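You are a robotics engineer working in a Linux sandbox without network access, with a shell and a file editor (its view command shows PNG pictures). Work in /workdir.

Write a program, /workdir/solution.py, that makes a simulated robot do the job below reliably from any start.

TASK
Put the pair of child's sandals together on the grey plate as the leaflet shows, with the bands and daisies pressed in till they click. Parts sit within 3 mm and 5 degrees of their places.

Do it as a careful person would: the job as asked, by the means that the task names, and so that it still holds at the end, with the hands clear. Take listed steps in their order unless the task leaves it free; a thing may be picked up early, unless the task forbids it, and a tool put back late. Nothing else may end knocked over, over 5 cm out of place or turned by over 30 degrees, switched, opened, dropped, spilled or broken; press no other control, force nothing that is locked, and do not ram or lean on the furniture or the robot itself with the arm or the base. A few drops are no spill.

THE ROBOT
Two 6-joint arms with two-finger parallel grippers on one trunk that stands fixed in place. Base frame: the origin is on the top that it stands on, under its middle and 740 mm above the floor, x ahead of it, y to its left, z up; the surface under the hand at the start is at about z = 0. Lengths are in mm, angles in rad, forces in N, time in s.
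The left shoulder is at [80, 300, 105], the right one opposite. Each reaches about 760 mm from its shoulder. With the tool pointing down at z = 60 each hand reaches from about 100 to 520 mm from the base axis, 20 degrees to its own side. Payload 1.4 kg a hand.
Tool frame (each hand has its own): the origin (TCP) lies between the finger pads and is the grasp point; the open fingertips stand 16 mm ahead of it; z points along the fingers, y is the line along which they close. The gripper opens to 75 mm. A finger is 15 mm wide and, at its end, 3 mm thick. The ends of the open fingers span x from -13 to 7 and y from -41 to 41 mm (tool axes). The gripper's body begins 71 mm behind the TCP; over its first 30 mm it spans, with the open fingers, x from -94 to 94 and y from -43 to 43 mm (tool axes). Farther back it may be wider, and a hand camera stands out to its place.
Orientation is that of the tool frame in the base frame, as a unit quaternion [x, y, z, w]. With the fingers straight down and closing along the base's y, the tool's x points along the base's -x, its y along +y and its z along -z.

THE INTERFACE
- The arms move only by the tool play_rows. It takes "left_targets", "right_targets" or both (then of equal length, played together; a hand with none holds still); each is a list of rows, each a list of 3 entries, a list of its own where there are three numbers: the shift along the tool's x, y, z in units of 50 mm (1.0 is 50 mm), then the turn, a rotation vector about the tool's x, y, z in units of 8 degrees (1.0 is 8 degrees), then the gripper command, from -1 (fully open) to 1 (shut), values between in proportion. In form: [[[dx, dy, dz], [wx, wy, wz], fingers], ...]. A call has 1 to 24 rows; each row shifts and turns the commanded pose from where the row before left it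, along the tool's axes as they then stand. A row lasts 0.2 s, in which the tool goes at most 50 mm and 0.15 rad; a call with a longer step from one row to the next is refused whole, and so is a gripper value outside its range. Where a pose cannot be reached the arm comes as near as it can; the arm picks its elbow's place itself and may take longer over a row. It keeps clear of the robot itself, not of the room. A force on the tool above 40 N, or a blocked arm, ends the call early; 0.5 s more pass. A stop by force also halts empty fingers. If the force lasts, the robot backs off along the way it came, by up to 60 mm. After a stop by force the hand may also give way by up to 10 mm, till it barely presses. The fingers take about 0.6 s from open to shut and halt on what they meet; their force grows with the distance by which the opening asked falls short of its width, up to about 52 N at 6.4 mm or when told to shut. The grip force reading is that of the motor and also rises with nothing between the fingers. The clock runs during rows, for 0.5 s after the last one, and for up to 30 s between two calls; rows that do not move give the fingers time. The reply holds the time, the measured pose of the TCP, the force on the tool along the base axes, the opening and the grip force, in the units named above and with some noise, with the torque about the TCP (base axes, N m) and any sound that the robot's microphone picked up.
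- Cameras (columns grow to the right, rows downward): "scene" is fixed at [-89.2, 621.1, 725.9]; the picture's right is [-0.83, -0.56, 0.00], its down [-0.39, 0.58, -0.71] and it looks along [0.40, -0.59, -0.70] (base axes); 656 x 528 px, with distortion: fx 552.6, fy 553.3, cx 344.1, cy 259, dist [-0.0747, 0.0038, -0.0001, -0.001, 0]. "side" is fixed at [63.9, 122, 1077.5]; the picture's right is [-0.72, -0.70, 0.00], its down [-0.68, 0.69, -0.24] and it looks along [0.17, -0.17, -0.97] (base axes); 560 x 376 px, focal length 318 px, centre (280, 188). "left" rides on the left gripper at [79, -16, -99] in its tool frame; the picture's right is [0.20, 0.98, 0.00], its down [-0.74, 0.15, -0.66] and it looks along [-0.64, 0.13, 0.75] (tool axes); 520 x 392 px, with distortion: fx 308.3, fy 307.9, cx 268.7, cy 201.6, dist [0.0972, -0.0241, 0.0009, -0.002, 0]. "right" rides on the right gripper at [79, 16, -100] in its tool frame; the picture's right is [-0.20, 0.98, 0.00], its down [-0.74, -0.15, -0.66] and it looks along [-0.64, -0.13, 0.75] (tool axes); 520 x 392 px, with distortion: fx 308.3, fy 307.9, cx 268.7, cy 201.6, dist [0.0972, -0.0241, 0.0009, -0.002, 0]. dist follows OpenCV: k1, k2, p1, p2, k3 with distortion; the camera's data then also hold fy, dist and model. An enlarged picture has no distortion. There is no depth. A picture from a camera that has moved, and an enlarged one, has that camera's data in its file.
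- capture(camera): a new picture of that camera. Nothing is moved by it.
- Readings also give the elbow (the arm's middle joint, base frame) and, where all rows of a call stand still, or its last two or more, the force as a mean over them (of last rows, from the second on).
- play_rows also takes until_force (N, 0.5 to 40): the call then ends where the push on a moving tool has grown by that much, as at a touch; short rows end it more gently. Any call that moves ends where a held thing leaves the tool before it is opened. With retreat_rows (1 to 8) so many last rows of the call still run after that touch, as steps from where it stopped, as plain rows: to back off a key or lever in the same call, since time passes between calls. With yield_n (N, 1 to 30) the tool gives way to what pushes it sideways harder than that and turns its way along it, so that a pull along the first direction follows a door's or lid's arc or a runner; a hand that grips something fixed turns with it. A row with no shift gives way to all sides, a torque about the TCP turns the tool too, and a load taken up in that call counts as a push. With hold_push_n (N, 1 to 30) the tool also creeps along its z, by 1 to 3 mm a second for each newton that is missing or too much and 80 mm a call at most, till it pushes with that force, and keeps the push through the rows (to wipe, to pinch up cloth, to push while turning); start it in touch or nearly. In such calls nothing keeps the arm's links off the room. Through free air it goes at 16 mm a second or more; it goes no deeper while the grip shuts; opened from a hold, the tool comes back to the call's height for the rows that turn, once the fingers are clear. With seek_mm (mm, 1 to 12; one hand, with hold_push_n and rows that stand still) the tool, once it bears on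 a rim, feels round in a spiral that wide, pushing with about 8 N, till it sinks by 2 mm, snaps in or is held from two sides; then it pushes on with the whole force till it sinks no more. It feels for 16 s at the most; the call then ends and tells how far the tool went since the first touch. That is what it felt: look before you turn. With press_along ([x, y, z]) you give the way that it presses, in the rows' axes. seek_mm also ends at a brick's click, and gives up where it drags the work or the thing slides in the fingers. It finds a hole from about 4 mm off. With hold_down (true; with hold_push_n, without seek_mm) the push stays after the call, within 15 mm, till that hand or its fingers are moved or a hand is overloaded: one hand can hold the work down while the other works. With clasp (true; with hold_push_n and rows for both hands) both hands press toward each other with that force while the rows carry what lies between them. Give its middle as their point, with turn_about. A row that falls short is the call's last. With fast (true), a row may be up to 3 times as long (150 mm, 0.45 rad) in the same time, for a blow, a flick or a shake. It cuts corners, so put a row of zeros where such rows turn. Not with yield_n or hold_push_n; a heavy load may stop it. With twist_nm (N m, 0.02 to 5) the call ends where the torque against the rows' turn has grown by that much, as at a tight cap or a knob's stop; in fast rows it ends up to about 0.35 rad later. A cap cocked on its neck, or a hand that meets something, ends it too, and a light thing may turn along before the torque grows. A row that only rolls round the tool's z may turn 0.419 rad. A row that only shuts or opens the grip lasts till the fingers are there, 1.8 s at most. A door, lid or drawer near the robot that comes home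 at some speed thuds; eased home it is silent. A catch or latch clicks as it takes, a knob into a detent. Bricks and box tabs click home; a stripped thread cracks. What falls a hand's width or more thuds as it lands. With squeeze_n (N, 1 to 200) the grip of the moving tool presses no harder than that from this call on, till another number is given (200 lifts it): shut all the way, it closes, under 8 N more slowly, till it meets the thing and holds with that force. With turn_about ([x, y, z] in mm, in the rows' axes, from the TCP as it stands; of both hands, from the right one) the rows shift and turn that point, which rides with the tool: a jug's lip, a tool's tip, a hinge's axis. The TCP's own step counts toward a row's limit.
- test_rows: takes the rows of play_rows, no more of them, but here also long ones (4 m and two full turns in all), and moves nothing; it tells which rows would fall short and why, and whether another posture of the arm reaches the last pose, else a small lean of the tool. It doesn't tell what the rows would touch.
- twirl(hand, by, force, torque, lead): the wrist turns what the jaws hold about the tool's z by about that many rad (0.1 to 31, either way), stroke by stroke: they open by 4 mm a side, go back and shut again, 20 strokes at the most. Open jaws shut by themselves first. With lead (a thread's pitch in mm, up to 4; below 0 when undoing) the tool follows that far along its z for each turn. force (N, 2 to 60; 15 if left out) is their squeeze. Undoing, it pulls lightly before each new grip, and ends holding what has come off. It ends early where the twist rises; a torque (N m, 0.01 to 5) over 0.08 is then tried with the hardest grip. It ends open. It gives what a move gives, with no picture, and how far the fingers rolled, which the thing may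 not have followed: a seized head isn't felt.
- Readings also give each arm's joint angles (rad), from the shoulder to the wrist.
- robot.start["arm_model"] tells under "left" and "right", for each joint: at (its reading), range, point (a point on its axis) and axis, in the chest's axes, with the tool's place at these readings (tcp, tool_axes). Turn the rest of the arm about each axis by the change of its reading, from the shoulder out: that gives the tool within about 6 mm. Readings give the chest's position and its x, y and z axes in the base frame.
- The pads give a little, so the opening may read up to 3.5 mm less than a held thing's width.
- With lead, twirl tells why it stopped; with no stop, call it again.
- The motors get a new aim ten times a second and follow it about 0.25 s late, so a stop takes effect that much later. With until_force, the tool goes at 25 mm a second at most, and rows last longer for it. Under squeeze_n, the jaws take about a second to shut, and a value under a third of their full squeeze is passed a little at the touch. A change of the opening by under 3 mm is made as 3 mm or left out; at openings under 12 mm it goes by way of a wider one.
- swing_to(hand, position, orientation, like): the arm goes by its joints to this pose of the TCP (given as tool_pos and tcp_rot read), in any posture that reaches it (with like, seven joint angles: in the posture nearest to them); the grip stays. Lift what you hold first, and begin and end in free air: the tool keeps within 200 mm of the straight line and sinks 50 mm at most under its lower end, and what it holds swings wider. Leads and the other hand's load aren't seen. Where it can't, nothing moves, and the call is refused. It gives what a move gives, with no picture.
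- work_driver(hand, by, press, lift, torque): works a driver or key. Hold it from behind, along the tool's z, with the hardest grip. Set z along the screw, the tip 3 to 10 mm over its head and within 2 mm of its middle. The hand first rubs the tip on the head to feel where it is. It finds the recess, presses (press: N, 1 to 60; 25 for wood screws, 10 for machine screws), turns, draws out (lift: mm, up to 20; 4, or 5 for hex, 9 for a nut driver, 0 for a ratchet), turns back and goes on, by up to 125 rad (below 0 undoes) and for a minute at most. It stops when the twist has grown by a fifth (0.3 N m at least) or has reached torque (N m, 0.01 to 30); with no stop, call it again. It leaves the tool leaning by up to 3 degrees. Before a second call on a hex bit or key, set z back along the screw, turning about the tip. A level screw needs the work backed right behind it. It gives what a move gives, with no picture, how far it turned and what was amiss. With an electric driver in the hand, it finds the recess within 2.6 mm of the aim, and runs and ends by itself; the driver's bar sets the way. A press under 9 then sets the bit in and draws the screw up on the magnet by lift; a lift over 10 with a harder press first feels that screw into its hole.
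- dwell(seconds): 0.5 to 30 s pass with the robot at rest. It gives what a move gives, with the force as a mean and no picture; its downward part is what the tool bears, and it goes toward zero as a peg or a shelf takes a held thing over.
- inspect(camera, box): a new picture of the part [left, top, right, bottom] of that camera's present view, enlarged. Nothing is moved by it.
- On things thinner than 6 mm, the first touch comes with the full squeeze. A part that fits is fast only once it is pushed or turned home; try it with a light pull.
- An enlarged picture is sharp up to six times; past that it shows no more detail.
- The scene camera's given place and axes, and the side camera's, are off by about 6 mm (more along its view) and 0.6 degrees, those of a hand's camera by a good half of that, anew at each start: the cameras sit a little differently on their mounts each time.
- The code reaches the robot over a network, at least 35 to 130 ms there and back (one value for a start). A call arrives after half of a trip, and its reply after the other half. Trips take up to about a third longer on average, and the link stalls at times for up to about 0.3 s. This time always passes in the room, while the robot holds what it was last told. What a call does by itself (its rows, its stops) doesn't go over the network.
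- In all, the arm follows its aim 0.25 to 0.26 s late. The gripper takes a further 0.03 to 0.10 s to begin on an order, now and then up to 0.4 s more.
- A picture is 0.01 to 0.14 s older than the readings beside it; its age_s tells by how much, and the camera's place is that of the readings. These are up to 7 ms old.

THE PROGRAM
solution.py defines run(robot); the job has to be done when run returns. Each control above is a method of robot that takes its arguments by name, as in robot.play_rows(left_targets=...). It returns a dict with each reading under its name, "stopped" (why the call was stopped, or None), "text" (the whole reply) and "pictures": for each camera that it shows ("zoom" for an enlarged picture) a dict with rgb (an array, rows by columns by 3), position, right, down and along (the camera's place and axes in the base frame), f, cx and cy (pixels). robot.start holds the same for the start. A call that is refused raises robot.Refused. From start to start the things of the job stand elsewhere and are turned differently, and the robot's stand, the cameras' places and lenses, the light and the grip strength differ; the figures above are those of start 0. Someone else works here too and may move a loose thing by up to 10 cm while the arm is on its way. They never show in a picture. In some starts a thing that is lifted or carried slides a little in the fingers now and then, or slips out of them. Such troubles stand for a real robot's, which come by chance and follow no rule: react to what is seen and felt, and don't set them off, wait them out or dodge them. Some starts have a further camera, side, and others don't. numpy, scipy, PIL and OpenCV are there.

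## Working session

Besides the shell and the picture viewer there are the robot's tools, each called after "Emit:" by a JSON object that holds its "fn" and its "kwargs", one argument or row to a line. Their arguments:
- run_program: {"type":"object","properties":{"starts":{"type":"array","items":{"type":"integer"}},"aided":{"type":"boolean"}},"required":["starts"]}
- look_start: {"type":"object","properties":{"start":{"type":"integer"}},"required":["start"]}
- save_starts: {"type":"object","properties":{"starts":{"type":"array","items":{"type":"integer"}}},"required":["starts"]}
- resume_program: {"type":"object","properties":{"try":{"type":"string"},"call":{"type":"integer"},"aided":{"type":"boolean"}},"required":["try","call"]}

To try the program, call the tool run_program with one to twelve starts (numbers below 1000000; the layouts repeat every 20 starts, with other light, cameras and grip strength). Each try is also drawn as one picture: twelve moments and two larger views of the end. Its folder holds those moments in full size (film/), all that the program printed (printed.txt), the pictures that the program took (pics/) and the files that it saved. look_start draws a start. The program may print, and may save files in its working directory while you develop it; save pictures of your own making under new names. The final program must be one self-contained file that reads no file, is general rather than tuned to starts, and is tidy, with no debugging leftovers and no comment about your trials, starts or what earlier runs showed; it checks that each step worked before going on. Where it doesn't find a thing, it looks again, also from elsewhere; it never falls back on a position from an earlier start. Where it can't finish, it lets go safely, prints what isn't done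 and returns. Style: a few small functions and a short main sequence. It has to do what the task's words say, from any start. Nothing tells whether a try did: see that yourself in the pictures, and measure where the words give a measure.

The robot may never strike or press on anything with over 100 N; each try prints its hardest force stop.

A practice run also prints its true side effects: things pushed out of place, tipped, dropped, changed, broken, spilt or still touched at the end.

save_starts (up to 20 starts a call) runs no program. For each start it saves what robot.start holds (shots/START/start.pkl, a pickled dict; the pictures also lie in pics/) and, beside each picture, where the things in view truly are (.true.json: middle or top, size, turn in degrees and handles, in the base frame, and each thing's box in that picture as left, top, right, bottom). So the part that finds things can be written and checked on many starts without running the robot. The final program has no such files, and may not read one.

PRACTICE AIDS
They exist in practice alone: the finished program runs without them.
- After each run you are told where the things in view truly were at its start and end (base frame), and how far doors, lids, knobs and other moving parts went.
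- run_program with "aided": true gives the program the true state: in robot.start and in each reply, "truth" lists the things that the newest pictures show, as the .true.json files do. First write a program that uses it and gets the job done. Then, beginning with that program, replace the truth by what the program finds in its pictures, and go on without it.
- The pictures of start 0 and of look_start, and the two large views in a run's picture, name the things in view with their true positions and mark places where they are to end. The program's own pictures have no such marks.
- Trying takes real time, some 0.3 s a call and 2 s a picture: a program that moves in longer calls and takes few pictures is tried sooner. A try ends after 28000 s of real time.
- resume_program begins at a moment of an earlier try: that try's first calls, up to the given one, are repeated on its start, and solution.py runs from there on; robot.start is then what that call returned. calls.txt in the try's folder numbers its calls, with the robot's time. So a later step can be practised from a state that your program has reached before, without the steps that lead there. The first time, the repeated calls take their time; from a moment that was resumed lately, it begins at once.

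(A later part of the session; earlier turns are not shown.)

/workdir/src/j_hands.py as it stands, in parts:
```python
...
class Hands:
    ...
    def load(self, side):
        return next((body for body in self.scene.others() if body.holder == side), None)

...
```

```bash
cd /workdir && cat src/j_hands.py && sed -n '1,/^class Sandal/p' src/k_job.py
```

```text
# ---------------------------------------------------------------- moves and looks that mind the whole table

PARKED = np.array([-.5, -.3, 1.9, 1.4, 1.57, 0])
STEADY, LYING, HELD = spread((3, 3, .8), (.3, .3, 1.5)), spread(4, 4), spread(2.5, 3)
SLIDING = spread((4, 4, .01), (.01, .01, 2))
AROUND = np.vstack([np.eye(3), -np.eye(3)])


class Hands:
    """The two hands, with what they hold and what they have to keep clear of."""

    def __init__(self, rig, scene):
        self.rig, self.scene = rig, scene

    def load(self, side):
        return next((body for body in self.scene.others() if body.holder == side), None)

    def pose_of(self, body):
        return body.origin(self.rig.postures)

    def eye(self, side):
        return (self.rig.tool(side) @ self.rig.arms[side].mount.T)[:3, 3]

    def arm_at(self, side, T, load=None):
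        return Balls(arm_balls(self.rig.arms[side], self.rig.arms[side].angles(T), self.rig.opening(side), load))

    def obstacles(self, side):
        away = other(side)
        return [Relief(self.scene.others()), self.arm_at(away, self.rig.tool(away), self.load(away))]

    def go(self, side, T, step=15, **options):
        stopped = self.rig.go(side, T, step, **options)
        if stopped:
            raise Trouble(stopped)

    def lift(self, side, height):
        """Raises a hand straight up, and by the shoulder alone where that is out of reach."""
        T = shift(z=height) @ self.rig.tool(side)
        stopped = self.rig.go(side, T, 8)
        if stopped == OUT_OF_REACH:
            stopped = self.rig.swing(side, [self.rig.postures[side].angles() - (0, (T - self.rig.tool(side))[2, 3] / 450, 0, 0, 0, 0)])
        if stopped:
            raise Trouble(stopped)

    def try_travel(self, side, angles, obstacles):
        """Moves an arm to joint angles if there is a free way; tells whether there was one."""
        posture = self.rig.postures[side]
        way = free_way(posture.arm, posture.angles(), angles, obstacles, posture.opening, self.load(side))
        stopped = way and self.rig.swing(side, way)
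        dbg_way(side, way)  #D
        if stopped:
            raise Trouble(stopped)
        return bool(way)

    def travel(self, side, angles):
        if length(angles - self.rig.postures[side].angles()) > .06 and not self.try_travel(side, angles, self.obstacles(side)):
            self.lift(side, 25)
            if not self.try_travel(side, angles, self.obstacles(side)):
                raise Trouble('there is no free way')

    def bring(self, side, T):
        self.travel(side, self.rig.arms[side].angles(T))

    def observe(self, side, points, distances, other_eyes, screens=(), avoided=()):
        """Brings a hand's camera to where it sees the points; tells whether there is such a place."""
        posture, obstacles, leaflet = self.rig.postures[side], self.obstacles(side), self.scene.bodies['leaflet', None]
        backdrop = Balls([(apply(leaflet.pose.T, leaflet.shape.cloud), 6)])
        if posture.opening < 70:
            self.rig.set_fingers(side, 75)
        for farther in (1, 1.25, 1.6):
            places = vantage(posture.arm, posture.angles(), points, [*obstacles, *screens, *avoided],
                             [obstacles[0], *screens], backdrop, np.multiply(distances, farther), other_eyes)
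            if any(self.try_travel(side, angles, obstacles) for angles in itertools.islice(places, 4)):
                return True
        return False

    def pictures(self, sides, body, margin):
        points = apply(self.pose_of(body), some(body.shape.cloud, 100))
        return [self.rig.look(side, (points[:, None] + margin * AROUND).reshape(-1, 3)) for side in sides]

    def refine(self, views, body, beneath, sure):
        """Fits a body and the work beneath it to pictures; returns the share and the number of its edges that agree."""
        unknowns = [one.pose for one in [body, *beneath[:1]]]
        for pose, certainty in zip(unknowns, (sure, STEADY)):
            pose.set(pose.T, certainty)
        dbg_record(self, views, body, beneath, sure)  #D
        before = [one.origin(views[0].postures) for one in [body, *beneath]]  #D
        sightings = track(self.scene.watch(views, [body, *beneath]), unknowns + plays(views), (6, 4, 2.5, 1.5, 1))
        dbg_refine(views, [body, *beneath], before, sightings)  #D
        return support(sightings, body)

    def look_at(self, body, sides, beneath=(), sure=HELD, hidden=False):
        """Corrects a body's pose from new pictures, also where it has slid a little; a hidden one need not be recognised."""
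        views, expected = self.pictures(sides, body, 25 if beneath else 12), body.pose.T
        share, count = self.refine(views, body, beneath, sure)
        if share < .7:
            new_share, new_count, T = self.scene.fit_near(body, views, expected)
            if new_share > max(share + .1, .6) and new_count > count:
                body.pose.T = T
                share, count = self.refine(views, body, beneath, sure)
        if share < .45:
            body.pose.T = expected
            if not hidden:
                raise Trouble('it is not where it should be')

    def is_turned_over(self, daisy, side):
        """Whether a near look shows that a daisy lies the other way up; its pose is then corrected."""
        views = self.pictures([side], daisy, 12)
        (share, _, _), (other_share, _, T) = [self.scene.best_fit(daisy, views, [daisy.pose.T @ way]) for way in (np.eye(4), TURNED_OVER)]
        if other_share < max(share + .13, .7):
            return False
        daisy.pose.T = T
        return True

    def let_go(self, side, opening):
        """Opens the fingers and draws them back."""
        body = self.load(side)
        if body:
            body.pose, body.holder, body.local = Pose(self.pose_of(body), HELD), None, np.eye(4)
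        self.rig.set_fingers(side, opening)
        self.rig.go(side, self.rig.tool(side) @ shift(z=-STAND_OFF))

    def take(self, side, body, grasps, i, cameras, skew=np.eye(4)):
        """Comes to a grasp in stages, with a look before each, and shuts the fingers."""
        rig, width, outside = self.rig, grasps.widths[i], self.rig.tool(side)
        try:
            for sure, short, step in ((LYING, 16, 12), (HELD, 0, 9)):
                self.look_at(body, cameras, sure=sure)
                aim = self.pose_of(body) @ grasps.poses[i] @ skew @ shift(z=-short)
                stopped = rig.go(side, aim, step, until_force=12)
            for _ in range(2):
                if not stopped and body.kind not in SOLES and length((aim - rig.tool(side))[:3, 3]) > 1.3:
                    dbg('  closing', werr(rig.tool(side), aim))  #D
                    stopped = rig.go(side, aim, until_force=8)
            dbg('closed in', werr(rig.tool(side), aim), rig.reply['stopped'])  #D
            rig.set_fingers(side, 0, squeeze_n=12 if body.kind in SOLES else 30)
            dbg('grip', side, 'width', rig.opening(side), 'for', width, 'force', rig.reply[side + '_grip_force'])  #D
            if not self.feels(side, width, 2 if body.holder and width > BAND_WALL else 8):
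                raise Trouble('the fingers missed it')
        except Trouble:
            rig.set_fingers(side, grasps.openings[i])
            rig.go(side, outside)
            raise
        body.holder, body.grasp, body.pose = side, i, Pose(inv(grasps.poses[i]), HELD)
        if body.kind == 'tread':
            squash = np.clip(rig.opening(side) / (width + 1), .85, 1)
            body.local = grasps.poses[i] @ np.diag([1, squash, 1, 1]) @ body.pose.T

    def feels(self, side, width, excess=8):
        return max(width - 12, .4 * width) < self.rig.opening(side) < width + excess

    def park(self, *sides):
        for side in sides:
            self.travel(side, PARKED)

    def search(self, body):
        """Looks for a body around where it was, and then all over the table."""
        place, views, eyes = np.r_[body.pose.T[:2, 3], 20], [], []
        unknown = Balls([(place + at_height(circle(60, 8), 0), 60)])
        for side in sorted(SIDE, key=lambda side: -SIDE[side] * place[1]):
            self.park(other(side))
            for _ in range(3):
                if self.observe(side, place + at_height(circle(100), 20), (250, 350), eyes, avoided=[unknown]):
                    views.append(self.rig.look(side))
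                    eyes.append(self.eye(side))
            if views and self.scene.find(body, views):
                return
        self.park(*SIDE)
        if not self.scene.find(body, look_round(self.rig)):
            raise Trouble('it is nowhere to be seen')


# ---------------------------------------------------------------- the steps of the job

PROUD = {'daisy': 3.7, **dict.fromkeys(BANDS, 5), **dict.fromkeys(SOLES, 2.5)}
BASES = {'tread': 'plate', 'cork': 'tread', 'footbed': 'cork', 'daisy': 'toe', **dict.fromkeys(BANDS, 'footbed')}


class Part:
    """One part on its way into its place."""

    def __init__(self, hands, kind, side):
        self.hands, self.rig, self.scene = hands, hands.rig, hands.scene
        self.body, self.plate = self.scene.bodies[kind, side], self.scene.bodies['plate', None]
        self.base = self.scene.bodies.get((BASES[kind], side), self.plate)
        self.clicks_before, self.shunned, self.plan, self.turned, self.pressed = np.inf, [], None, np.eye(4), 0
        self.setbacks = 0

    def goal(self):
        kind, side = self.body.kind, self.body.side
        across = peg_places(kind, side).mean(0) if kind in BANDS else (0, SIDE[side] * SOLE_OFFSET * (kind == 'tread'))
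        return self.base.where() @ shift(*across, {**THICKNESS, 'toe': SOCKET_TOP, 'plate': 0}[self.base.kind])

    def beneath(self):
        """The bodies of the work by which the part's place is seen."""
        work = [one for one in self.scene.others(self.body) if one.pose is self.plate.pose]
        covered = [(BASES[one.kind], one.side) for one in work if one.kind in SOLES]
        return [one for one in work if (one.kind, one.side) not in covered and (self.body.kind in SOLES or one.side == self.body.side)]

    def miss(self):
        """How far the part's holes or pegs are at the most beside their places, and how far above them."""
        marks = self.body.shape.marks
        off = apply(inv(self.goal() @ self.turned) @ self.hands.pose_of(self.body), marks) - marks
        return length(off[:, :2]).max(), off[:, 2].max()

    def clicked(self):
        return self.body.kind not in SOLES and self.rig.clicks > self.clicks_before

    def is_in(self):
        beside, above = self.miss()
        on_fingertips = 2 if self.body.holder and self.body.kind == 'tread' else 0
        return self.clicked() or (beside < 2.8 and -2.5 < above < PROUD[self.body.kind] + on_fingertips)

    def is_home(self):
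        return not self.body.holder and (self.is_in() if self.body.kind in SOLES else self.clicked())

    def hinders(self, part):
        """How much of another part, or of its place, lies under this one."""
        points = apply(np.array([part.body.pose.T, part.goal()]), part.body.shape.cloud)
        return Relief([self.body]).hits(points, FINE).mean()

    def pick(self):
        hands, body, grasps = self.hands, self.body, self.plan.grasps
        side, i, skew = self.plan.pick(self.shunned)
        dbg('pick', body.kind, body.side, side, grasps.places[i], grasps.widths[i], 'tilt', np.degrees(np.arccos(-(body.pose.T @ grasps.poses[i])[2, 2])).round(), 'at', mmdeg(body.pose.T).round(), 'skew', mmdeg(skew)[3:], 'cost', grasps.costs[i])  #D
        self.shunned.append((side, i))
        hands.park(other(side))
        self.rig.set_fingers(side, grasps.openings[i])
        hands.bring(side, body.pose.T @ grasps.poses[i] @ skew @ grasps.back[i])
        if body.kind == 'daisy' and hands.is_turned_over(body, side):
            return
        hands.take(side, body, grasps, i, [side], skew)
        hands.lift(side, 30)
        hands.look_at(body, [side], sure=spread(4, 8))

    def hand_over(self, j, meeting):
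        hands, body, grasps = self.hands, self.body, self.plan.grasps
        giver, taker, opening = body.holder, other(body.holder), grasps.openings[body.grasp]
        dbg('hand over', grasps.places[j], grasps.widths[j], mmdeg(meeting).round())  #D
        hands.park(taker)
        hands.bring(giver, meeting @ inv(body.pose.T))
        self.rig.set_fingers(taker, grasps.openings[j])
        hands.bring(taker, hands.pose_of(body) @ grasps.before[j])
        hands.take(taker, body, grasps, j, [giver, taker])
        hands.let_go(giver, opening)
        hands.look_at(body, [giver, taker], sure=spread(4, 8))

    def put_down(self):
        hands, body, side = self.hands, self.body, self.body.holder
        tool = self.plan.resting_place(side, inv(body.pose.T), body.grasp) @ inv(body.pose.T)
        dbg('put down', mmdeg(tool @ body.pose.T).round())  #D
        hands.park(other(side))
        hands.bring(side, shift(z=35) @ tool)
        self.rig.go(side, shift(z=-5) @ tool, 3, until_force=8)
        hands.let_go(side, self.plan.grasps.openings[body.grasp])
        if body.kind not in SOLES:
            hands.search(body)

    def tool_at(self, height):
        return self.goal() @ self.turned @ shift(z=height) @ inv(self.body.pose.T)

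    def hover(self):
        """Brings the part over its place and the other hand's camera beside it; returns the cameras that see it."""
        hands, body, side, entry = self.hands, self.body, self.body.holder, ENTRY[self.body.kind]
        hands.park(other(side))
        hands.bring(side, self.tool_at(entry + 24))
        points = apply(self.goal() @ self.turned @ shift(z=entry), some(body.shape.cloud, 60))
        low, *later = [hands.arm_at(side, T) for T in (self.tool_at(entry), self.tool_at(0), self.tool_at(0) @ shift(z=-STAND_OFF))]
        distances = 165 + .6 * body.shape.radius, 320
        return [side] + [other(side)] * hands.observe(other(side), points, distances, [hands.eye(side)], [low], later)

    def line_up(self, cameras, heights):
        """Brings the part just over its place in stages, with a look before each."""
        hands, body, entry = self.hands, self.body, ENTRY[self.body.kind]
        for height in heights:
            hands.look_at(body, cameras, self.beneath())
            dbg_miss(self)  #D
            hands.go(body.holder, self.tool_at(entry + height))
        for _ in range(3):
            if self.miss()[0] > 1:
                dbg_miss(self)  #D
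                hands.go(body.holder, self.tool_at(entry + heights[-1]))

    def lower(self, cameras, aside):
        """Lowers the part, at first only so far that it cannot jam; tells whether it went in."""
        body, entry, self.clicks_before = self.body, ENTRY[self.body.kind], self.rig.clicks
        for height, step in [(entry - 6.5, 10)] * (entry > 8) + [(-4, 6)]:
            self.rig.go(body.holder, shift(*aside) @ self.tool_at(height), step, until_force=11)
            dbg('in', self.rig.reply['stopped'] and self.rig.reply['stopped'][:17], self.rig.reply.get('heard'))  #D
            dbg_miss(self)  #D
            if self.clicked():
                return True
            self.hands.look_at(body, cameras, self.beneath(), hidden=body.kind == 'daisy')
            dbg_miss(self)  #D
            if height > 0 and self.miss()[1] > height + 3.5:
                return False
        return self.is_in()

    def press(self):
        """Pushes the part down with the fingertips till it clicks: each time harder, and against the way that it leaned."""
        hands, body = self.hands, self.body
        side, touch = self.plan.pressing()
        way = way_of_giving(side, self.rig.arms[side].angles(shift(*apply(body.pose.T, body.shape.crown)) @ touch))

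        def tips_at(height):
            return shift(*apply(body.pose.T, body.shape.crown) + (height * way if height < 5 else height * UP)) @ touch

        hands.park(other(side))
        self.rig.set_fingers(side, PARTED[body.kind], squeeze_n=12)
        hands.bring(side, tips_at(30))
        self.pressed, against = self.pressed + 1, np.zeros(2)
        for force in (20, 22, 25, 28):
            for height in (12, 4):
                hands.look_at(body, [side], self.beneath(), spread(1, 1.5))
                hands.go(side, tips_at(height))
            dbg('over', werr(self.rig.tool(side), tips_at(4)), self.rig.reply[side + '_ft_force'])  #D
            self.rig.go(side, shift(*against) @ tips_at(-26), 1.5, until_force=force)
            against -= .8 * np.clip((self.rig.tool(side) - tips_at(0))[:2, 3], -8, 8)
            dbg('press', side, way, self.rig.opening(side), force, self.rig.reply['stopped'] and self.rig.reply['stopped'][:17], self.rig.reply.get('heard'), werr(self.rig.tool(side), tips_at(0)), self.rig.reply[side + '_ft_force'])  #D
            self.rig.go(side, tips_at(25))
            if self.clicked():
                break
        hands.look_at(body, [side], self.beneath())
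        dbg_miss(self)  #D

    def set_in(self):
        hands, body, side = self.hands, self.body, self.body.holder
        cameras = self.hover()
        for attempt, aside in enumerate([(0, 0), (0, 0), *circle(1.3, 4)]):
            self.line_up(cameras, (9, 3, 3)[attempt > 0:])
            if self.lower(cameras, aside):
                hands.let_go(side, self.plan.grasps.releases[body.grasp])
                hands.look_at(body, cameras, self.beneath())
                dbg_miss(self)  #D
                return
            hands.lift(side, ENTRY[body.kind] + 12 - self.miss()[1])
            if self.plan.nearest_goal(side, inv(body.pose.T), body.grasp) is None:
                return
        self.put_down()

    def advance(self):
        """Takes the next step that the part's state calls for."""
        body = self.body
        self.plan = Planner(self.rig, body, self.goal(), Relief(self.scene.others(body)), self.setbacks)
        if not body.holder:
            ready = body.kind not in SOLES and self.is_in() and self.pressed < 2 * len(self.shunned)
            return self.press() if ready else self.pick()
        hold = body.holder, inv(body.pose.T), body.grasp
        k = self.plan.nearest_goal(*hold)
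        if k is not None:
            self.turned = inv(self.plan.goals[0]) @ self.plan.goals[k]
            return self.set_in()
        step = body.kind not in SOLES and self.plan.handover(*hold)
        return self.hand_over(*step) if step else self.put_down()

    def regain(self):
        """Finds out where the part is after a step has failed."""
        hands, body, side = self.hands, self.body, self.body.holder
        if side:
            self.rig.set_fingers(side, 0)
            if hands.feels(side, self.plan.grasps.widths[body.grasp]):
                return self.find_in_hand()
            hands.let_go(side, 40)
            body.pose.T[2, 3] = UNSEEN
        hands.search(body)

    def find_in_hand(self):
        hands, body, side = self.hands, self.body, self.body.holder
        hands.park(other(side))
        hands.lift(side, np.clip(140 - self.rig.tool(side)[2, 3], 0, 40))
        place = apply(self.rig.tool(side), (0, 0, 15))
        seen = hands.observe(other(side), place + 25 * AROUND, (150, 250), [hands.eye(side)], [hands.arm_at(side, self.rig.tool(side))])
        cameras = [side] + [other(side)] * seen
        try:
            hands.look_at(body, cameras, sure=spread(6, 12))
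        except Trouble:
            self.put_down()

    def assemble(self):
        """Works on the part till it is home."""
        failed, reason, self.clicks_before = 0, 'it would not go home', self.rig.clicks
        for _ in range(36):
            try:
                self.regain() if failed else self.advance()
                failed = 0
            except Exception as error:
                failed, reason, self.setbacks = failed + 1, error, self.setbacks + 1
                dbg_error(error)  #D
                dbg('TROUBLE', error, self.rig.reply.get('heard'))  #D
            if self.is_home() and (self.clicked() or not failed):
                return self.join()
            if failed > 4:
                break
        if self.body.holder:
            with contextlib.suppress(Trouble):
                self.put_down()
        raise Trouble(f'the {self.body.side} {self.body.kind} could not be set in: {reason}')

    def join(self):
        """From now on the part moves with the plate."""
        goal = self.goal()
        off = six(inv(goal) @ self.hands.pose_of(self.body)) * (1, 1, 0, 0, 0, 1) * (self.body.kind in SOLES)
        self.body.local = inv(self.plate.pose.T) @ goal @ nudge(off)
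        self.body.pose, self.body.holder = self.plate.pose, None


class Sandal:
```

```bash
cd /workdir && sed -n 28,60p runs/052_start95/printed.txt | cut -c1-260; cat src/e_robot.py src/f_scene.py
```

```text
[1322] HEARD snap
[1322] press left [ 0.26 -0.26  1.  ] 0.0 20 stopped in row 16 snap [-0.14  1.51 -2.46 -1.17 -1.6   0.11] [-2.2, 0.9, 3.9]
[1325]  refine 11 daisy 0.96/124 [0.3, 1.2, -1.1, 0.1, 0.0, 0.5] | footbed 0.90/35 [-0.0, 1.0, 0.0, -0.1, 0.0, 0.2] | instep 0.50/0  | middle 0.97/90  | toe 0.91/39 
[1325]    miss [-0.2 -0.3  0.2  0.2 -0.4 -0.5] 0.3
[1329]  refine 12 plate 0.94/64 [0.0, 0.0, 0.0, 0.0, 0.0, 0.0] | footbed 0.92/105 [0.0, 0.0, 0.0, 0.0, 0.0, 0.0] | instep 0.76/103  | middle 0.89/122  | toe 0.87/74 
[1329] SANDAL left left [ 1.8 -1.4 -0.  -0.  -0.   1.5]
[1333]  refine 13 plate 0.89/39 [0.0, 0.0, 0.0, 0.0, 0.0, 0.0] | footbed 0.84/99 [0.0, 0.0, 0.0, 0.0, 0.0, 0.0] | instep 0.73/157  | middle 0.75/85  | toe 0.91/46 
[1333] SANDAL left left [ 1.9 -1.4  0.   0.  -0.   1.6]
[1336]  refine 14 plate 0.92/33 [0.0, 0.0, 0.0, 0.0, 0.0, 0.0] | footbed 0.77/91 [0.0, 0.0, 0.0, 0.0, 0.0, 0.0] | instep 0.66/145  | middle 0.72/99  | toe 0.85/48 
[1336] SANDAL left left [ 2.1 -1.2  0.   0.  -0.   1.8]
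[1340] grip left 57.4
[1341]  refine 15 plate 0.85/31 [0.0, 0.0, 0.0, 0.0, 0.0, 0.0] | footbed 0.55/43 [0.0, 0.0, 0.0, 0.0, 0.0, 0.0] | instep 0.56/83  | middle 0.70/69  | toe 0.87/68 
[1341] SANDAL left left [ 2.2 -1.3  0.   0.  -0.   1.8]
[1344]  refine 16 plate 0.38/12 [0.0, 0.0, 0.0, 0.0, 0.0, 0.0] | footbed 0.59/46 [0.0, 0.0, 0.0, 0.0, 0.0, 0.0] | instep 0.53/83  | middle 0.71/69  | toe 0.85/68 
[1344] SANDAL left left [ 1.5 -2.9  0.   0.  -0.   0.6]
[1345]  refine 17 plate 0.49/16 [0.0, 0.0, 0.0, 0.0, 0.0, 0.0] | footbed 0.79/60 [0.0, 0.0, 0.0, 0.0, 0.0, 0.0] | instep 0.55/86  | middle 0.74/72  | toe 0.84/67 
[1345] SANDAL left left [ 1.3 -3.1  0.   0.  -0.   0.8]
[1346]  refine 18 plate 0.40/13 [0.0, 0.0, 0.0, 0.0, 0.0, 0.0] | footbed 0.79/60 [0.0, 0.0, 0.0, 0.0, 0.0, 0.0] | instep 0.52/80  | middle 0.74/72  | toe 0.82/67 
[1346] SANDAL left left [ 1.3 -3.6  0.   0.  -0.   0.7]
[1352]  refine 19 plate 0.93/65 [0.0, 0.0, 0.0, 0.0, 0.0, 0.0] | footbed 0.97/138 [0.0, 0.0, 0.0, 0.0, 0.0, 0.0] | instep 0.71/95  | middle 0.94/118  | toe 0.80/78 
[1352] SANDAL left left [ 1.1 -0.7 -0.   0.   0.   0.2]
[1358]  refine 20 plate 0.89/73 [0.0, 0.0, 0.0, 0.0, 0.0, 0.0] | footbed 0.97/112 [0.0, 0.0, 0.0, 0.0, 0.0, 0.0] | instep 0.77/109  | middle 0.87/128  | toe 0.87/77 
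[1358] SANDAL right right [-0.7  0.2 -0.  -0.  -0.  -0.8]
.                                                                                                                                                                                                                                                                   
clicks 8 troubles 0 errors 0 heard []


# ---------------------------------------------------------------- moving and looking

DEAD_BAND = np.array([.5, 3, 1.2, 6.2, 7, 7]) / 1000
OUT_OF_REACH = 'a place is out of reach'


class Trouble(Exception):
    """A step that did not work."""


def other(side):
    return 'left' if side == 'right' else 'right'


def angles_read(reply, side):
    return np.array(reply[side + '_joint angles'])[[0, 1, 3, 4, 5, 6]]


def between(A, B, n):
    """Poses on the straight way from A to B, without A."""
    way, shares = six(inv(A) @ B), np.arange(1, n + 1) / n
    return np.array([A @ nudge(way * share) for share in shares])


def rows_needed(poses, step):
    moves = np.array([six(T) for T in inv(poses[:-1]) @ poses[1:]])
    return int(len(moves) * max(length(moves[:, :3]).max() / step, length(moves[:, 3:]).max() / .14)) + 1


def lag_after(lag, commands):
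    """How far each joint's command lies ahead of its reading, held back by friction, after it followed these commands."""
    commands = np.nan_to_num(commands)
    for step in np.diff(commands, axis=0):
        lag = np.clip(lag + step, -DEAD_BAND, DEAD_BAND)
    return lag + .33 * np.clip(commands[-1] - lag, -.015, .015)


class Rig:
    """The robot and its latest readings. It is given true poses and joint angles, not those that its motors read."""

    def __init__(self, robot):
        self.robot, self.postures = robot, {}
        self.lenses = {side: robot.start['pictures'][side] for side in SIDE}
        self.arms = {side: Arm(side, inv(links(side, angles_read(robot.start, side))[-1]) @ camera_pose(lens))
                     for side, lens in self.lenses.items()}
        self.fingers, self.balance = dict.fromkeys(SIDE, -1.), dict.fromkeys(SIDE, 1.)
        self.lag, self.clicks = dict.fromkeys(SIDE, np.zeros(6)), 0
        self.read(robot.start)

    def listen(self, reply):
        self.clicks += any(sound in str(reply.get('heard')) for sound in ('snap', 'click'))
        return reply

    def read(self, reply):
        self.reply, self.postures = self.listen(reply), dict(self.postures)
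        for side, arm in self.arms.items():
            q, opening, before = angles_read(reply, side), reply[side + '_grip_width'], self.postures.get(side)
            if not before or abs(q - before.q).max() > .0015 or abs(opening - before.opening) > .5:
                self.postures[side] = Posture(arm, q, opening, before)

    def tool(self, side):
        return self.postures[side].tool()

    def opening(self, side):
        return self.reply[side + '_grip_width']

    def reading_for(self, side, angles):
        return angles - self.arms[side].bend(angles) - self.postures[side].play.value

    def commanded(self, side):
        return angles_read(self.reply, side) + self.lag[side]

    def play(self, side, poses, **options):
        """Plays rows from the commanded pose through the poses, and tells why the robot stopped, if it did."""
        poses = np.array([links(side, self.commanded(side))[-1], *poses])
        moves = [six(T) for T in inv(poses[:-1]) @ poses[1:]]
        rows = [[list(move[:3] / 50), list(move[3:] / DEGREE / 8), self.fingers[side]] for move in moves]
        for first in range(0, len(rows), 24):
            self.read(self.robot.play_rows(**{side + '_targets': rows[first:first + 24]}, **options))
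            if self.reply['stopped']:
                self.lag[side] = np.zeros(6)
                return self.reply['stopped']
        self.stay(side)
        self.lag[side] = lag_after(self.lag[side], inverse(side, poses) - angles_read(self.reply, side))
        return None

    def swing(self, side, path):
        """Moves by the joints through a list of joint angles."""
        corners, way = [self.commanded(side)] + [self.reading_for(side, angles) for angles in path], []
        for a, b in zip(corners, corners[1:]):
            way += list(np.linspace(a, b, rows_needed(links(side, np.linspace(a, b, 9))[-1], 45) + 1)[1:])
        return self.play(side, links(side, np.array(way))[-1])

    def go(self, side, T, step=15, **options):
        """Moves a tool straight to a pose as far as it reaches, by so many mm a row at most, and tells why it fell short."""
        way = self.arms[side].angles(between(self.tool(side), T, 10))
        reached = np.flatnonzero(self.arms[side].slack(way) > 0)
        if not len(reached):
            return OUT_OF_REACH
        now, aim = angles_read(self.reply, side), self.reading_for(side, way[reached[-1]])
        lead = np.where(abs(aim - now) > .0015, DEAD_BAND * np.sign(aim - now), self.lag[side])
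        ends = links(side, np.array([self.commanded(side), aim + lead]))[-1]
        return self.play(side, between(*ends, rows_needed(ends, step)), **options) or (OUT_OF_REACH if reached[-1] < 9 else None)

    def stay(self, side, **options):
        self.read(self.robot.play_rows(**{side + '_targets': [[[0, 0, 0], [0, 0, 0], self.fingers[side]]]}, **options))

    def set_fingers(self, side, opening, **options):
        self.fingers[side] = float(np.clip(1 - opening / 37.5, -1, 1))
        self.stay(side, **options)
        if not opening:
            self.stay(side)

    def look(self, side, points=None):
        """A picture of a hand's camera, enlarged around the points if some are given."""
        if points is None:
            reply = self.robot.capture(camera=side)
        else:
            lens = self.lenses[side]
            size = np.array(lens['rgb'].shape[1::-1])
            local = apply(inv(self.tool(side) @ self.arms[side].mount.T), points)
            uv = np.clip(local[:, :2] / local[:, 2:].clip(10) * lens['f'] + (lens['cx'], lens['cy']), 0, size)
            half = size / 2 * np.clip(((np.ptp(uv, axis=0) + 24) / size).max(), .25, 1)
            middle = np.clip((uv.min(0) + uv.max(0)) / 2, half, size - half)
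            reply = self.robot.inspect(camera=side, box=[int(round(v)) for v in (*(middle - half), *(middle + half))])
        return View(next(iter(self.listen(reply)['pictures'].values())), side, self.postures, self.balance[side])


# ---------------------------------------------------------------- what is where

SOLES, BANDS = tuple(THICKNESS), tuple(ARCHES)
ORDER = (*SOLES, *BANDS, 'daisy')
UNSEEN = -1000
TURNED_OVER = shift(z=DAISY_THICKNESS) @ turn('x', np.pi)
SLIPS = [nudge(slip) for slip in np.vstack([np.eye(6), -np.eye(6), 2 * np.eye(6)[4], -2 * np.eye(6)[4]]) * spread(7, 14)]


def merit(fit):
    share, count, _ = fit
    return share * count


class Scene:
    """The bodies whose poses are known."""

    def __init__(self, shapes, bodies):
        self.shapes, self.bodies = shapes, {(body.kind, body.side): body for body in bodies}

    def add(self, kind, side, T):
        self.bodies[kind, side] = Body(kind, side, self.shapes[(kind, side) if side else kind], T)
        return self.bodies[kind, side]

    def others(self, *bodies):
        return [body for body in self.bodies.values() if body not in bodies]

    def covers(self, view, body):
        """The bodies that may hide this one: flat ones that lie higher and small ones that are nearer."""
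        def rank(one):
            centre = apply(one.where(view.postures), one.shape.centre)
            return 2000 - length(centre - view.camera()[:3, 3]) if one.kind in COLOURS else centre[2]

        return [one for one in self.others(body) if one.kind not in ('board', 'leaflet') and rank(one) > rank(body) + 1]

    def watch(self, views, bodies):
        """Each picture with each body in it and the pixels that can show that body."""
        for view in views:
            view.off_paper = view.clear([self.bodies['leaflet', None]], depth=0)
        return [(view, body, view.clear(self.covers(view, body), depth=apply(view.relative(body), body.shape.corners)[:, 2].max()))
                for view in views for body in bodies if view.sees(body)]

    def guesses(self, body, views, near):
        """Poses in which the pictures may show a body, in groups from the nearest place to the farthest."""
        def by_distance(places):
            return sorted(places, key=lambda place: length((place[:2, 3] if place.ndim > 1 else place[:2]) - near[:2]))

        solid = [one for one in self.others(body) if one.kind in SOLES + ('leaflet',)]
        if body.kind in COLOURS:
            alike = [one for one in self.others(body) if one.kind == body.kind]
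            colour, areas = COLOURS[body.kind], (100, 800 if body.kind == 'daisy' else 3000)
            for place in by_distance(list(colour_places(views, colour, areas, alike + [self.bodies['leaflet', None]]))[:8]):
                patches = patches_around(views, body, place, alike)
                poses = likely_poses(patches, body.shape.coloured.cloud, place) if patches else []
                yield poses + [T @ TURNED_OVER for T in poses if body.kind == 'daisy']
        elif body.kind == 'tread':
            matches = match_outline(views, 'white', body.shape.rims[0][1], 18, np.arange(0, 360, 4), solid, 4.)
            yield [T @ shift(z=-THICKNESS['tread']) for _, T in matches[:4]]
        else:
            found = [sighting.body for view in views for sighting in holed_soles(view, self.shapes)]
            yield [one.pose.T for one in found if (one.kind, one.side) == (body.kind, body.side)][:3]

    def best_fit(self, body, views, guesses, expected=None):
        """Fits a body from each guess in turn; returns the best fit's share and number of agreeing edges, and its pose."""
        known, fits = body.pose, []
        for T in guesses:
            body.pose = Pose(T, spread(10, 15)) if expected is None else Pose(expected, spread(4, 15))
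            body.pose.T = T
            reaches = (5, 3, 2, 1.2) if body.kind in COLOURS else (12, 9, 6, 4, 2.5, 1.5)
            fits.append((*support(track(self.watch(views, [body]), [body.pose], reaches), body), body.pose.T))
        body.pose = known
        if DEBUG: print('      ', body.kind, body.side, [(np.round(f[:2], 2).tolist(), f[2][:3,3].round().tolist()) for f in fits])  #D
        return max(fits, key=merit, default=(0, 0, known.T))

    def fit_near(self, body, views, T):
        """The best fit from poses a little off a given one."""
        pivot = inv(T) @ shift(z=10) if body.holder else shift(*body.shape.centre)
        return self.best_fit(body, views, T @ pivot @ SLIPS @ inv(pivot), T)

    def mirrored_fit(self, band, views, T):
        """How well the other sandal's toe band, which is skewed the other way, fits at a toe band's pose."""
        own, band.shape = band.shape, self.shapes[band.kind, other(band.side)]
        fit = self.best_fit(band, views, [T @ turn('z', SIDE[band.side] * 15 * DEGREE)])
        band.shape = own
        return fit

    def find(self, body, views):
        """Searches the pictures for a body, first near where it was, and sets its pose; tells whether it was found.

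        If not, it is left out of sight under the place that was most like it."""
        doubtful = [(0, 0, body.pose.T)]
        for guesses in self.guesses(body, views, body.pose.T[:3, 3]):
            fit = self.best_fit(body, views, guesses)
            if body.kind in BANDS and .25 < fit[0] < .65:
                fit = max(fit, self.fit_near(body, views, fit[2]), key=merit)
            if body.kind == 'toe' and merit(self.mirrored_fit(body, views, fit[2])) > 1.05 * merit(fit):
                continue
            if fit[0] > .5 and fit[1] > 40:
                body.pose.set(fit[2], FREE)
                return True
            doubtful.append(fit)
        body.pose.set(shift(*max(doubtful, key=merit)[2][:2, 3], UNSEEN), FREE)
        return False
```

```bash
cd /workdir && ls shots | head -30 | tr '\n' ' '; ls shots/0/pics; python - <<'E'
import json,glob
t=json.load(open(glob.glob('/workdir/shots/0/pics/*scene*.true.json')[0]))
print(type(t))
for x in (t if isinstance(t,list) else t.get('things',t)):
    s=json.dumps(x)
    if any(k in s for k in ('plate','tread')): print(s[:420])
E
sed -n 1,120p src/b_shapes.py
```

```text
0 1 10 11 12 13 14 15 16 17 18 19 2 3 4 5 6 7 8 9 000_left.json
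000_left.png
000_left.true.json
000_right.json
000_right.png
000_right.true.json
000_scene.json
000_scene.png
000_scene.true.json
000_side.json
000_side.png
000_side.true.json
<class 'dict'>
{"name": "sandal assembly plate", "centre": [310.0, -40.0, 8.0], "size": [200.0, 236.0, 16.0], "yaw": -90.0, "tilt": 0, "foot_top_z": [0.0, 16.0], "box": [339, 198, 442, 296]}
{"name": "left sandal tread", "centre": [277.0, 95.0, 25.0], "size": [210.0, 80.0, 25.0], "yaw": 23.0, "tilt": 3, "foot_top_z": [7.0, 43.0], "box": [279, 284, 397, 316]}
{"name": "right sandal tread", "centre": [285.0, -170.0, 29.0], "size": [210.0, 80.0, 25.0], "yaw": 142.0, "tilt": 0, "foot_top_z": [16.0, 41.0], "box": [381, 180, 441, 247]}

# ---------------------------------------------------------------- the shapes of the things (left sandal; x to the toe)

OUTLINE = np.array([
    (104.9, 6.8), (100.4, 15.3), (96, 19.9), (87.8, 26.2), (78.6, 31.4), (70.7, 34.9), (61.4, 37.3), (50.4, 39),
    (35.6, 40.4), (27, 39.9), (14.1, 38.2), (4.1, 36.4), (-7.7, 33.3), (-15.8, 32.3), (-25.7, 32), (-43.7, 30.2),
    (-51.7, 29.5), (-65.6, 29.5), (-76.6, 29.9), (-82.5, 28.8), (-93.5, 25.2), (-98.8, 21.1), (-101.8, 17.8),
    (-104.8, 10.9), (-104.9, -7.9), (-102, -15.6), (-96.2, -21.6), (-89, -25.2), (-77.7, -27.9), (-67.6, -27.8),
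    (-58.6, -27.4), (-27.7, -24.1), (-16.7, -23.7), (-8.8, -24.9), (9, -31.5), (23, -36.4), (33.9, -39.4),
    (42.1, -40.1), (54.2, -40.1), (62.2, -39.8), (70.3, -38.5), (77.4, -36.4), (88.4, -31.4), (95.2, -26.9),
    (101.2, -20.9), (104.9, -13.6)])
HOLES = np.array([(-71.1, 1.35), (52.55, -.8), (-6.1, 27.4), (-6.2, -19.1), (33.8, 33.9), (33.55, -32.8),
                  (68.6, 27.6), (76.3, -31.7)])
PINS = np.array([(-103, 23.6), (-103, -21.8), (93.5, 28.2), (97, -30.8)])
THICKNESS = {'tread': 6.1, 'cork': 14., 'footbed': 5.}
PLATE_TOP, SOLE_OFFSET, RAIL_TOP = 8., 49.1, 16.
ARCHES = {'instep': (2, 28.58, 19.4, 26.4), 'middle': (4, 34.04, 8.8, 22.), 'toe': (6, 29.85, 5.6, 16.1)}
COLOURS = {'instep': 'teal', 'middle': 'yellow', 'toe': 'pink', 'daisy': 'pale'}
BAND_WIDTH, BAND_WALL, PEG_LENGTH, SOCKET_TOP = 16., 3.15, 12., 29.5
PETAL, DAISY_WIDTH, DAISY_THICKNESS, DAISY_PEG = (7.2, 5.35), 23., 6., 6.
FINGER = np.array([(16, 5, -4.5, 1.3, 1.3), (14.5, 6.6, -6.5, 2.1, 2.1), (-4.5, 7.6, -25, 4.95, 7.7),
                   (-30, 8.6, -53, 11.5, 17), (-46, 9.3, -98, 16, 24), (-66, 10, -99, 20, 25)])


def circle(radius, n=16):
    angles = np.arange(n) * 2 * np.pi / n
    return radius * np.c_[np.cos(angles), np.sin(angles)]


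def rectangle(x0, x1, y0, y1):
    return np.array([(x1, y1), (x0, y1), (x0, y0), (x1, y0)], float)


def at_height(outline, z):
    return np.c_[outline, np.full(len(outline), z)]


def prism(outline, bottom, top):
    return np.array([at_height(outline, bottom), at_height(outline, top)])


def spindle(centre, profile):
    return np.array([at_height(circle(radius, 12) + centre, z) for radius, z in profile])


def along(start, end, spacing):
    n = int(np.ceil(length(end - start) / spacing))
    return start + (np.arange(n)[:, None] + .5) / n * (end - start)


def fill(polygon, spacing):
    """Points that cover a flat polygon and its border."""
    border = np.vstack([polygon] + [along(a, b, spacing) for a, b in zip(polygon, np.roll(polygon, -1, 0))])
    first = unit(polygon[1] - polygon[0])
    axes = np.array([first, unit(np.cross(first, np.cross(polygon, np.roll(polygon, -1, 0)).sum(0)))])
    flat = ((polygon - polygon[0]) @ axes.T).astype(np.float32)
    grid = itertools.product(*[np.arange(a + spacing / 2, b, spacing) for a, b in zip(flat.min(0), flat.max(0))])
    inner = [p for p in grid if cv2.pointPolygonTest(flat, p, False) > 0]
    return np.vstack([border, polygon[0] + np.reshape(inner, (-1, 2)) @ axes])


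def thin_out(points, spacing):
    return points[np.unique(np.round(points / spacing), axis=0, return_index=True)[1]]


def painted_rim(outline, z, spacing):
    """Edge points of a figure on a level face: place, direction, outward, two faces' normals, way to a twin edge."""
    points, up = at_height(outline, z), np.array([0, 0, 1.])
    sense = np.sign(cv2.contourArea(outline.astype(np.float32), oriented=True))
    return np.array([(p, unit(b - a), sense * np.cross(unit(b - a), up), up, up * 0, up * 0)
                     for a, b in zip(points, np.roll(points, -1, 0)) for p in along(a, b, spacing)])


def slab_rim(outline, thickness, spacing):
    """The upper and the lower edge of a slab, which can be mistaken for each other."""
    upper, lower = painted_rim(outline, thickness, spacing), painted_rim(outline, 0, spacing)
    upper[:, 5, 2], lower[:, 5, 2], lower[:, 3] = -thickness, thickness, lower[:, 2]
    return np.vstack([upper, lower])


class Shape:
    """A solid made of stacks of rings, with the rims and holes that a camera can find on it and the marks that have to fit."""

    def __init__(self, pieces, spacing, rims=(), holes=(), marks=()):
        self.faces, self.spacing, self.rims, self.holes = [], spacing, list(rims), np.reshape(holes, (-1, 4))
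        self.marks = np.array(marks)
        for rings in pieces:
            faces = [rings[0][::-1], rings[-1]]
            faces += [np.array([a[i - 1], a[i], b[i], b[i - 1]]) for a, b in zip(rings, rings[1:]) for i in range(len(a))]
            volume = sum(face[0] @ np.cross(face, np.roll(face, -1, 0)).sum(0) for face in faces)
            self.faces += [face if volume > 0 else face[::-1] for face in faces]
        self.normals = unit(np.array([np.cross(face, np.roll(face, -1, 0)).sum(0) for face in self.faces]))
        self.corners = np.vstack(self.faces)
        self.ends = np.cumsum([len(face) for face in self.faces])
        self.cloud = thin_out(np.vstack([fill(face, spacing) for face in self.faces]), spacing * .7)
        self.centre, self.crown = self.cloud.mean(0), np.array([0, 0, self.corners[:, 2].max()])
        self.radius = length(self.corners - self.centre).max()

    def edges(self):
        seen, points = {}, []
        for face, normal in zip(self.faces, self.normals):
            for a, b in zip(face, np.roll(face, -1, 0)):
                other = seen.get((tuple(b), tuple(a)))
                seen[tuple(a), tuple(b)] = normal
                if other is not None and other @ normal < .9999:
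                    points += [(p, unit(b - a), unit(normal + other), normal, other, p * 0)
                               for p in along(a, b, self.spacing)]
        return np.array(points)


def sole_shape(kind, side):
    outline, holes, top = OUTLINE * (1, SIDE[side]), HOLES * (1, SIDE[side]), THICKNESS[kind]
    slab = prism(outline, 0, top)
    if kind == 'tread':
        posts = [spindle(hole, [(4, top), (4, 22), (2, 25)]) for hole in holes[:2]]
        return Shape([slab] + posts, 4, [('white', slab_rim(outline, top, 4))], marks=at_height(PINS * (1, SIDE[side]), 0))
    radii = [4.15] * 2 + [2. if kind == 'cork' else 2.7] * 6
    rims = [('bright', slab_rim(outline, top, 4))] if kind == 'footbed' else []
    return Shape([slab], 4, rims, np.c_[at_height(holes, top), radii], at_height(holes[:2], 0))
```

```bash
cd /workdir && sed -n 120,220p src/b_shapes.py; ls runs/052_start95 | grep -v -E '^(r[0-9]+\.jpg|s[0-9]+\.pkl|cp)' | head
```

```text
def peg_places(kind, side):
    """The two pegs of a band in the frame of the sole."""
    first = ARCHES[kind][0]
    return HOLES[first:first + 2] * (1, SIDE[side])


def arch(kind, side, n=25):
    """The middle line of a band's arch and the outward normals along it."""
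    _, across, middle, rise = ARCHES[kind]
    span = np.diff(peg_places(kind, side), axis=0)[0]
    angles = np.linspace(-1, 1, n) * np.arccos((2 - middle) / rise)
    y, z = across * np.sin(angles), middle + rise * np.cos(angles)
    normals = unit(np.c_[0 * y, np.sin(angles) / across, np.cos(angles) / rise])
    return np.c_[y * span[0] / span[1], y, z], normals


def band_shape(kind, side):
    line, normals = arch(kind, side)
    section = rectangle(-1, 1, -1, 1) * (BAND_WIDTH / 2, BAND_WALL / 2)
    pegs = peg_places(kind, side) - peg_places(kind, side).mean(0)
    pieces = [np.array([[p + (u, 0, 0) + v * normal for u, v in section] for p, normal in zip(line, normals)])]
    pieces += [prism(rectangle(-8, 8, -3.7, 3.7) + peg, 0, 2.5) for peg in pegs]
    if kind == 'toe':
        pieces.append(prism(rectangle(-5.9, 5.9, -5.9, 5.9), line[:, 2].max(), SOCKET_TOP))
    leather = Shape(pieces, 2)
    pieces += [spindle(peg, [(.6, -PEG_LENGTH), (2, 3.5 - PEG_LENGTH), (2, 0)]) for peg in pegs]
    shape = Shape(pieces, 2, [(COLOURS[kind], leather.edges())], [(0, 0, SOCKET_TOP, 2)] * (kind == 'toe'), at_height(pegs, -PEG_LENGTH))
    shape.coloured = leather
    return shape


def daisy_shape():
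    angles = np.linspace(-1.28, 1.28, 8)[:-1]
    petal = np.c_[PETAL[0] + PETAL[1] * np.cos(angles), PETAL[1] * np.sin(angles)]
    outline = np.vstack([petal @ turn('z', (k + .5) * np.pi / 3)[:2, :2].T for k in range(6)])
    flower = prism(outline, 0, DAISY_THICKNESS)
    eye = spindle((0, 0), [(4.5, DAISY_THICKNESS), (4, DAISY_THICKNESS + 1.5)])
    peg = spindle((0, 0), [(.8, -DAISY_PEG), (2, -3.5), (2, 0)])
    petals, golden = Shape([flower], 2), np.vstack([Shape([eye], 1.5).edges(), Shape([peg], .7).edges()])
    rims = [('white', slab_rim(outline, DAISY_THICKNESS, 2)), ('plain', petals.edges()), ('golden', golden)]
    shape = Shape([flower, eye, peg], 2, rims, marks=[(0, 0, -DAISY_PEG)])
    shape.coloured = petals
    return shape


def plate_shape():
    slab = prism(rectangle(-117.2, 117.2, -99.1, 99.1), -PLATE_TOP, 0)
    prints = np.vstack([painted_rim((OUTLINE + (0, SOLE_OFFSET)) * (1, s), 0, 4) for s in (1, -1)])
    pins = [spindle((pin + (0, SOLE_OFFSET)) * (1, s), [(3.7, 0), (3.5, 4), (1, 8)]) for pin in PINS for s in (1, -1)]
    shape = Shape([slab] + pins, 4, [('dark', prints), ('grey', Shape([slab], 6).edges())])
    return shape


def board_shape(side):
    """A parts board with its rails and holders, in the frame of the cork platform that lies on it."""
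    blocks = [(-108, 192, -154, 156, 8), (120, 133, -56, -43, 21)]
    blocks += [(169, 188, y0, y1, 22) for y0, y1 in ((80, 138), (-30, 41), (-144, -66))]
    blocks += [(x, x + 9, y - half, y + half, RAIL_TOP) for y in (-100, 0, 100) for x, half in ((-74, 16), (41, 25))]
    return Shape([prism(rectangle(*block[:4]) * (1, SIDE[side]), -RAIL_TOP, block[4] - RAIL_TOP) for block in blocks], 4)


def leaflet_shape():
    sheet = apply(turn('y', -60 * DEGREE), prism(rectangle(0, 297, -210, 210), -2, 0))
    shape = Shape([sheet], 4)
    shape.rims = [('pale', shape.edges()[::3])]
    return shape


def finger_rings(sign, opening=0.):
    """A finger as sections across the tool's z."""
    return np.array([at_height(np.array([(front, thin), (back, thick), (back, 0), (front, 0)]) * (1, sign), z)
                     for z, front, back, thin, thick in FINGER]) + (0, sign * opening * .507, 0)


def finger_shape(sign):
    shape = Shape([finger_rings(sign)[:3]], 1)
    edges = shape.edges()
    shape.rims = [('dark', edges[edges[:, 0, 2] > -3])]
    return shape


def gripper_pieces(side, opening):
    """The corners of the convex pieces of a gripper: the fingers, their guide, the motor and the camera."""
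    def box(*ranges):
        return np.array(list(itertools.product(*ranges)), float)

    y = -16 * SIDE[side]
    fingers = [np.vstack(finger_rings(sign, opening)[part]) for sign in (1, -1) for part in ([0, 1, 2], [2, 3], [3, 4, 5])]
    return fingers + [box((-100, 11), (-43, 43), (-63, -92)), box((-100, -8), (-37, 37), (-92, -185)),
                      box((-10, 90), (y - 14, y + 14), (-112, -145)), box((68, 108), (y - 18, y + 18), (-90, -130))]


def make_shapes():
    shapes = {'plate': plate_shape(), 'leaflet': leaflet_shape(), 1: finger_shape(1), -1: finger_shape(-1)}
    for side in SIDE:
        shapes.update({(kind, side): sole_shape(kind, side) for kind in THICKNESS})
        shapes.update({(kind, side): band_shape(kind, side) for kind in ARCHES})
        shapes.update({('daisy', side): daisy_shape(), ('board', side): board_shape(side)})
    return shapes
calls.txt
film
film.png
pics
printed.txt
solution.py
```

View /workdir/start0/pics/000_scene.png

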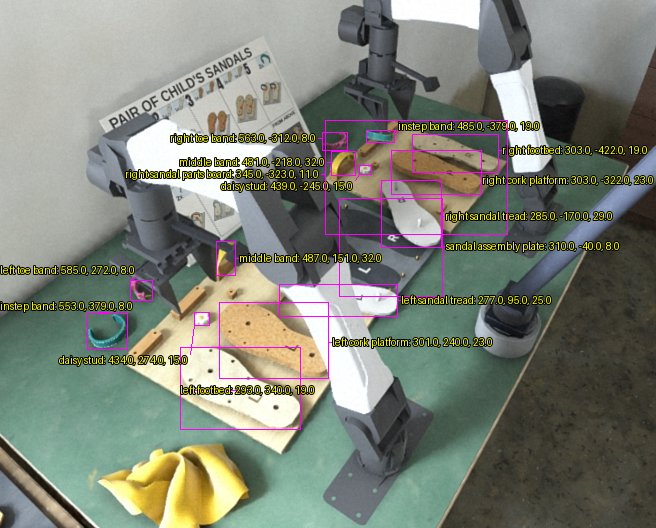

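```bash
cd /workdir && echo '{}' > dev/cfg.json && sed -i '/before = \[one.where() for one in shown\]  #D/d' src/k_job.py && ./build.sh dev/tail.py dev/devrun.py && cat dev/devrun.py | head -60
```

```text
import json,traceback
LOG=dict(n=0,pic=0,last=0,verbose=1)
def dbg(*a):
    print(f"[{LOG['n']}]",*a)
    if a[0]=='TROUBLE': LOG['troubles']=LOG.get('troubles',0)+1
def dbg_miss(p): dbg('   miss',mmdeg(inv(p.goal()@p.turned)@p.hands.pose_of(p.body)).round(1),round(p.miss()[0],1))
def dbg_way(side,way):
    if not way or len(way)>1: dbg('way',side,way and len(way))
def dbg_text(r):
    t=[l for l in r['text'].split('\n') if not any(l.startswith(k) for k in ('left','right','chest','clock'))]
    dbg('TEXT',t,{k:v for k,v in r.items() if not k.startswith(('left','right','chest','clock','text','pictures','truth','stopped'))})
def dbg_refine(views,bodies,before,S):
    LOG['pic']+=1
    dbg(' refine',LOG['pic'],' | '.join('%s %.2f/%d %s'%(b.kind,*support(S,b),np.round(werr(b.origin(views[0].postures),T),1).tolist() if i<2 else '') for i,(b,T) in enumerate(zip(bodies,before))))
    dump('r%03d'%LOG['pic'],tile([cv2.resize(overlay(v,bodies,S,grip=True),(520,392),interpolation=cv2.INTER_AREA) for v in views],len(views)))
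TRUTH={}
def dbg_record(hands,views,body,beneath,sure):
    store('s%03d.pkl'%(LOG['pic']+1),(hands.scene,views,body,list(beneath),sure,list(TRUTH.values())),None,hands.scene.shapes)
class Counted:
    def __init__(s,r): s.r=r;s.start=r.start;s.Refused=r.Refused
    def __getattr__(s,k):
        def f(**kw):
            LOG['n']+=1
            if k not in('capture','inspect'): LOG['last']=LOG['n']
            r=getattr(s.r,k)(**kw)
            if r.get('pictures'): TRUTH.update({t['name']+str(np.sign(t['centre'][1]) if 0 else i if ('band' in t['name'] or 'daisy' in t['name']) else ''):t for i,t in enumerate(r.get('truth') or [])})
            else: TRUTH.clear()
            if r.get('heard') or r.get('stopped'): LOG.setdefault('events',[]).append((LOG['n'],r.get('heard'),r.get('stopped')))
            if r.get('heard'): dbg('HEARD',r['heard'])
            return r
        return f
def checkpoint(hands,tag):
    store(f"cp{LOG['last']}.pkl",hands,hands.rig.robot,hands.scene.shapes);print('== checkpoint',LOG['last'],tag,'t=%.0f'%hands.rig.reply['clock'])
def begin(robot):
    robot=Counted(robot);cfg=json.load(open('/workdir/dev/cfg.json'))
    if cfg.get('cp') and robot.start['clock']>1:
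        hands=fetch('/workdir/runs/%s/cp%d.pkl'%tuple(cfg['cp']),robot);LOG['n']=LOG['last']=cfg['cp'][1];hands.rig.__dict__.setdefault('lag',dict.fromkeys(SIDE,np.zeros(6)));hands.rig.__dict__.setdefault('clicks',0);hands.rig.read(robot.start)
        shapes=hands.scene.shapes=make_shapes()
        for k,b in hands.scene.bodies.items(): b.shape=shapes[k if k[1] else k[0]];b.local=getattr(b,'local',np.eye(4))
    else:
        rig=Rig(robot);hands=Hands(rig,survey(rig))
    return hands,cfg
def dbg_error(e):
    if 'hands' in LOG and type(e) is not Enough: store('t%d.pkl'%LOG['n'],LOG['hands'],LOG['hands'].rig.robot,LOG['hands'].scene.shapes)
    if type(e) not in (Trouble,Enough): traceback.print_exc(file=sys.stdout,limit=-3);LOG['errors']=LOG.get('errors',0)+1
class Enough(Exception): pass
def dbg_part(p):
    LOG['hands']=p.hands;n=sum(b.pose is p.plate.pose for b in p.scene.others(p.plate))
    checkpoint(p.hands,(n,p.body.kind,p.body.side))
    if n>=LOG['cfg'].get('last',14): raise Enough('enough')
real_run,real_survey,real_order,real_Rig=run,survey,in_order,Rig
def run(robot):
    global survey,in_order
    robot=Counted(robot);cfg=LOG['cfg']=json.load(open('/workdir/dev/cfg.json'))
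    if cfg.get('cp') and robot.start['clock']>1:
        hands,_=begin(robot.r)
        try:
            for p in real_order(hands):
```

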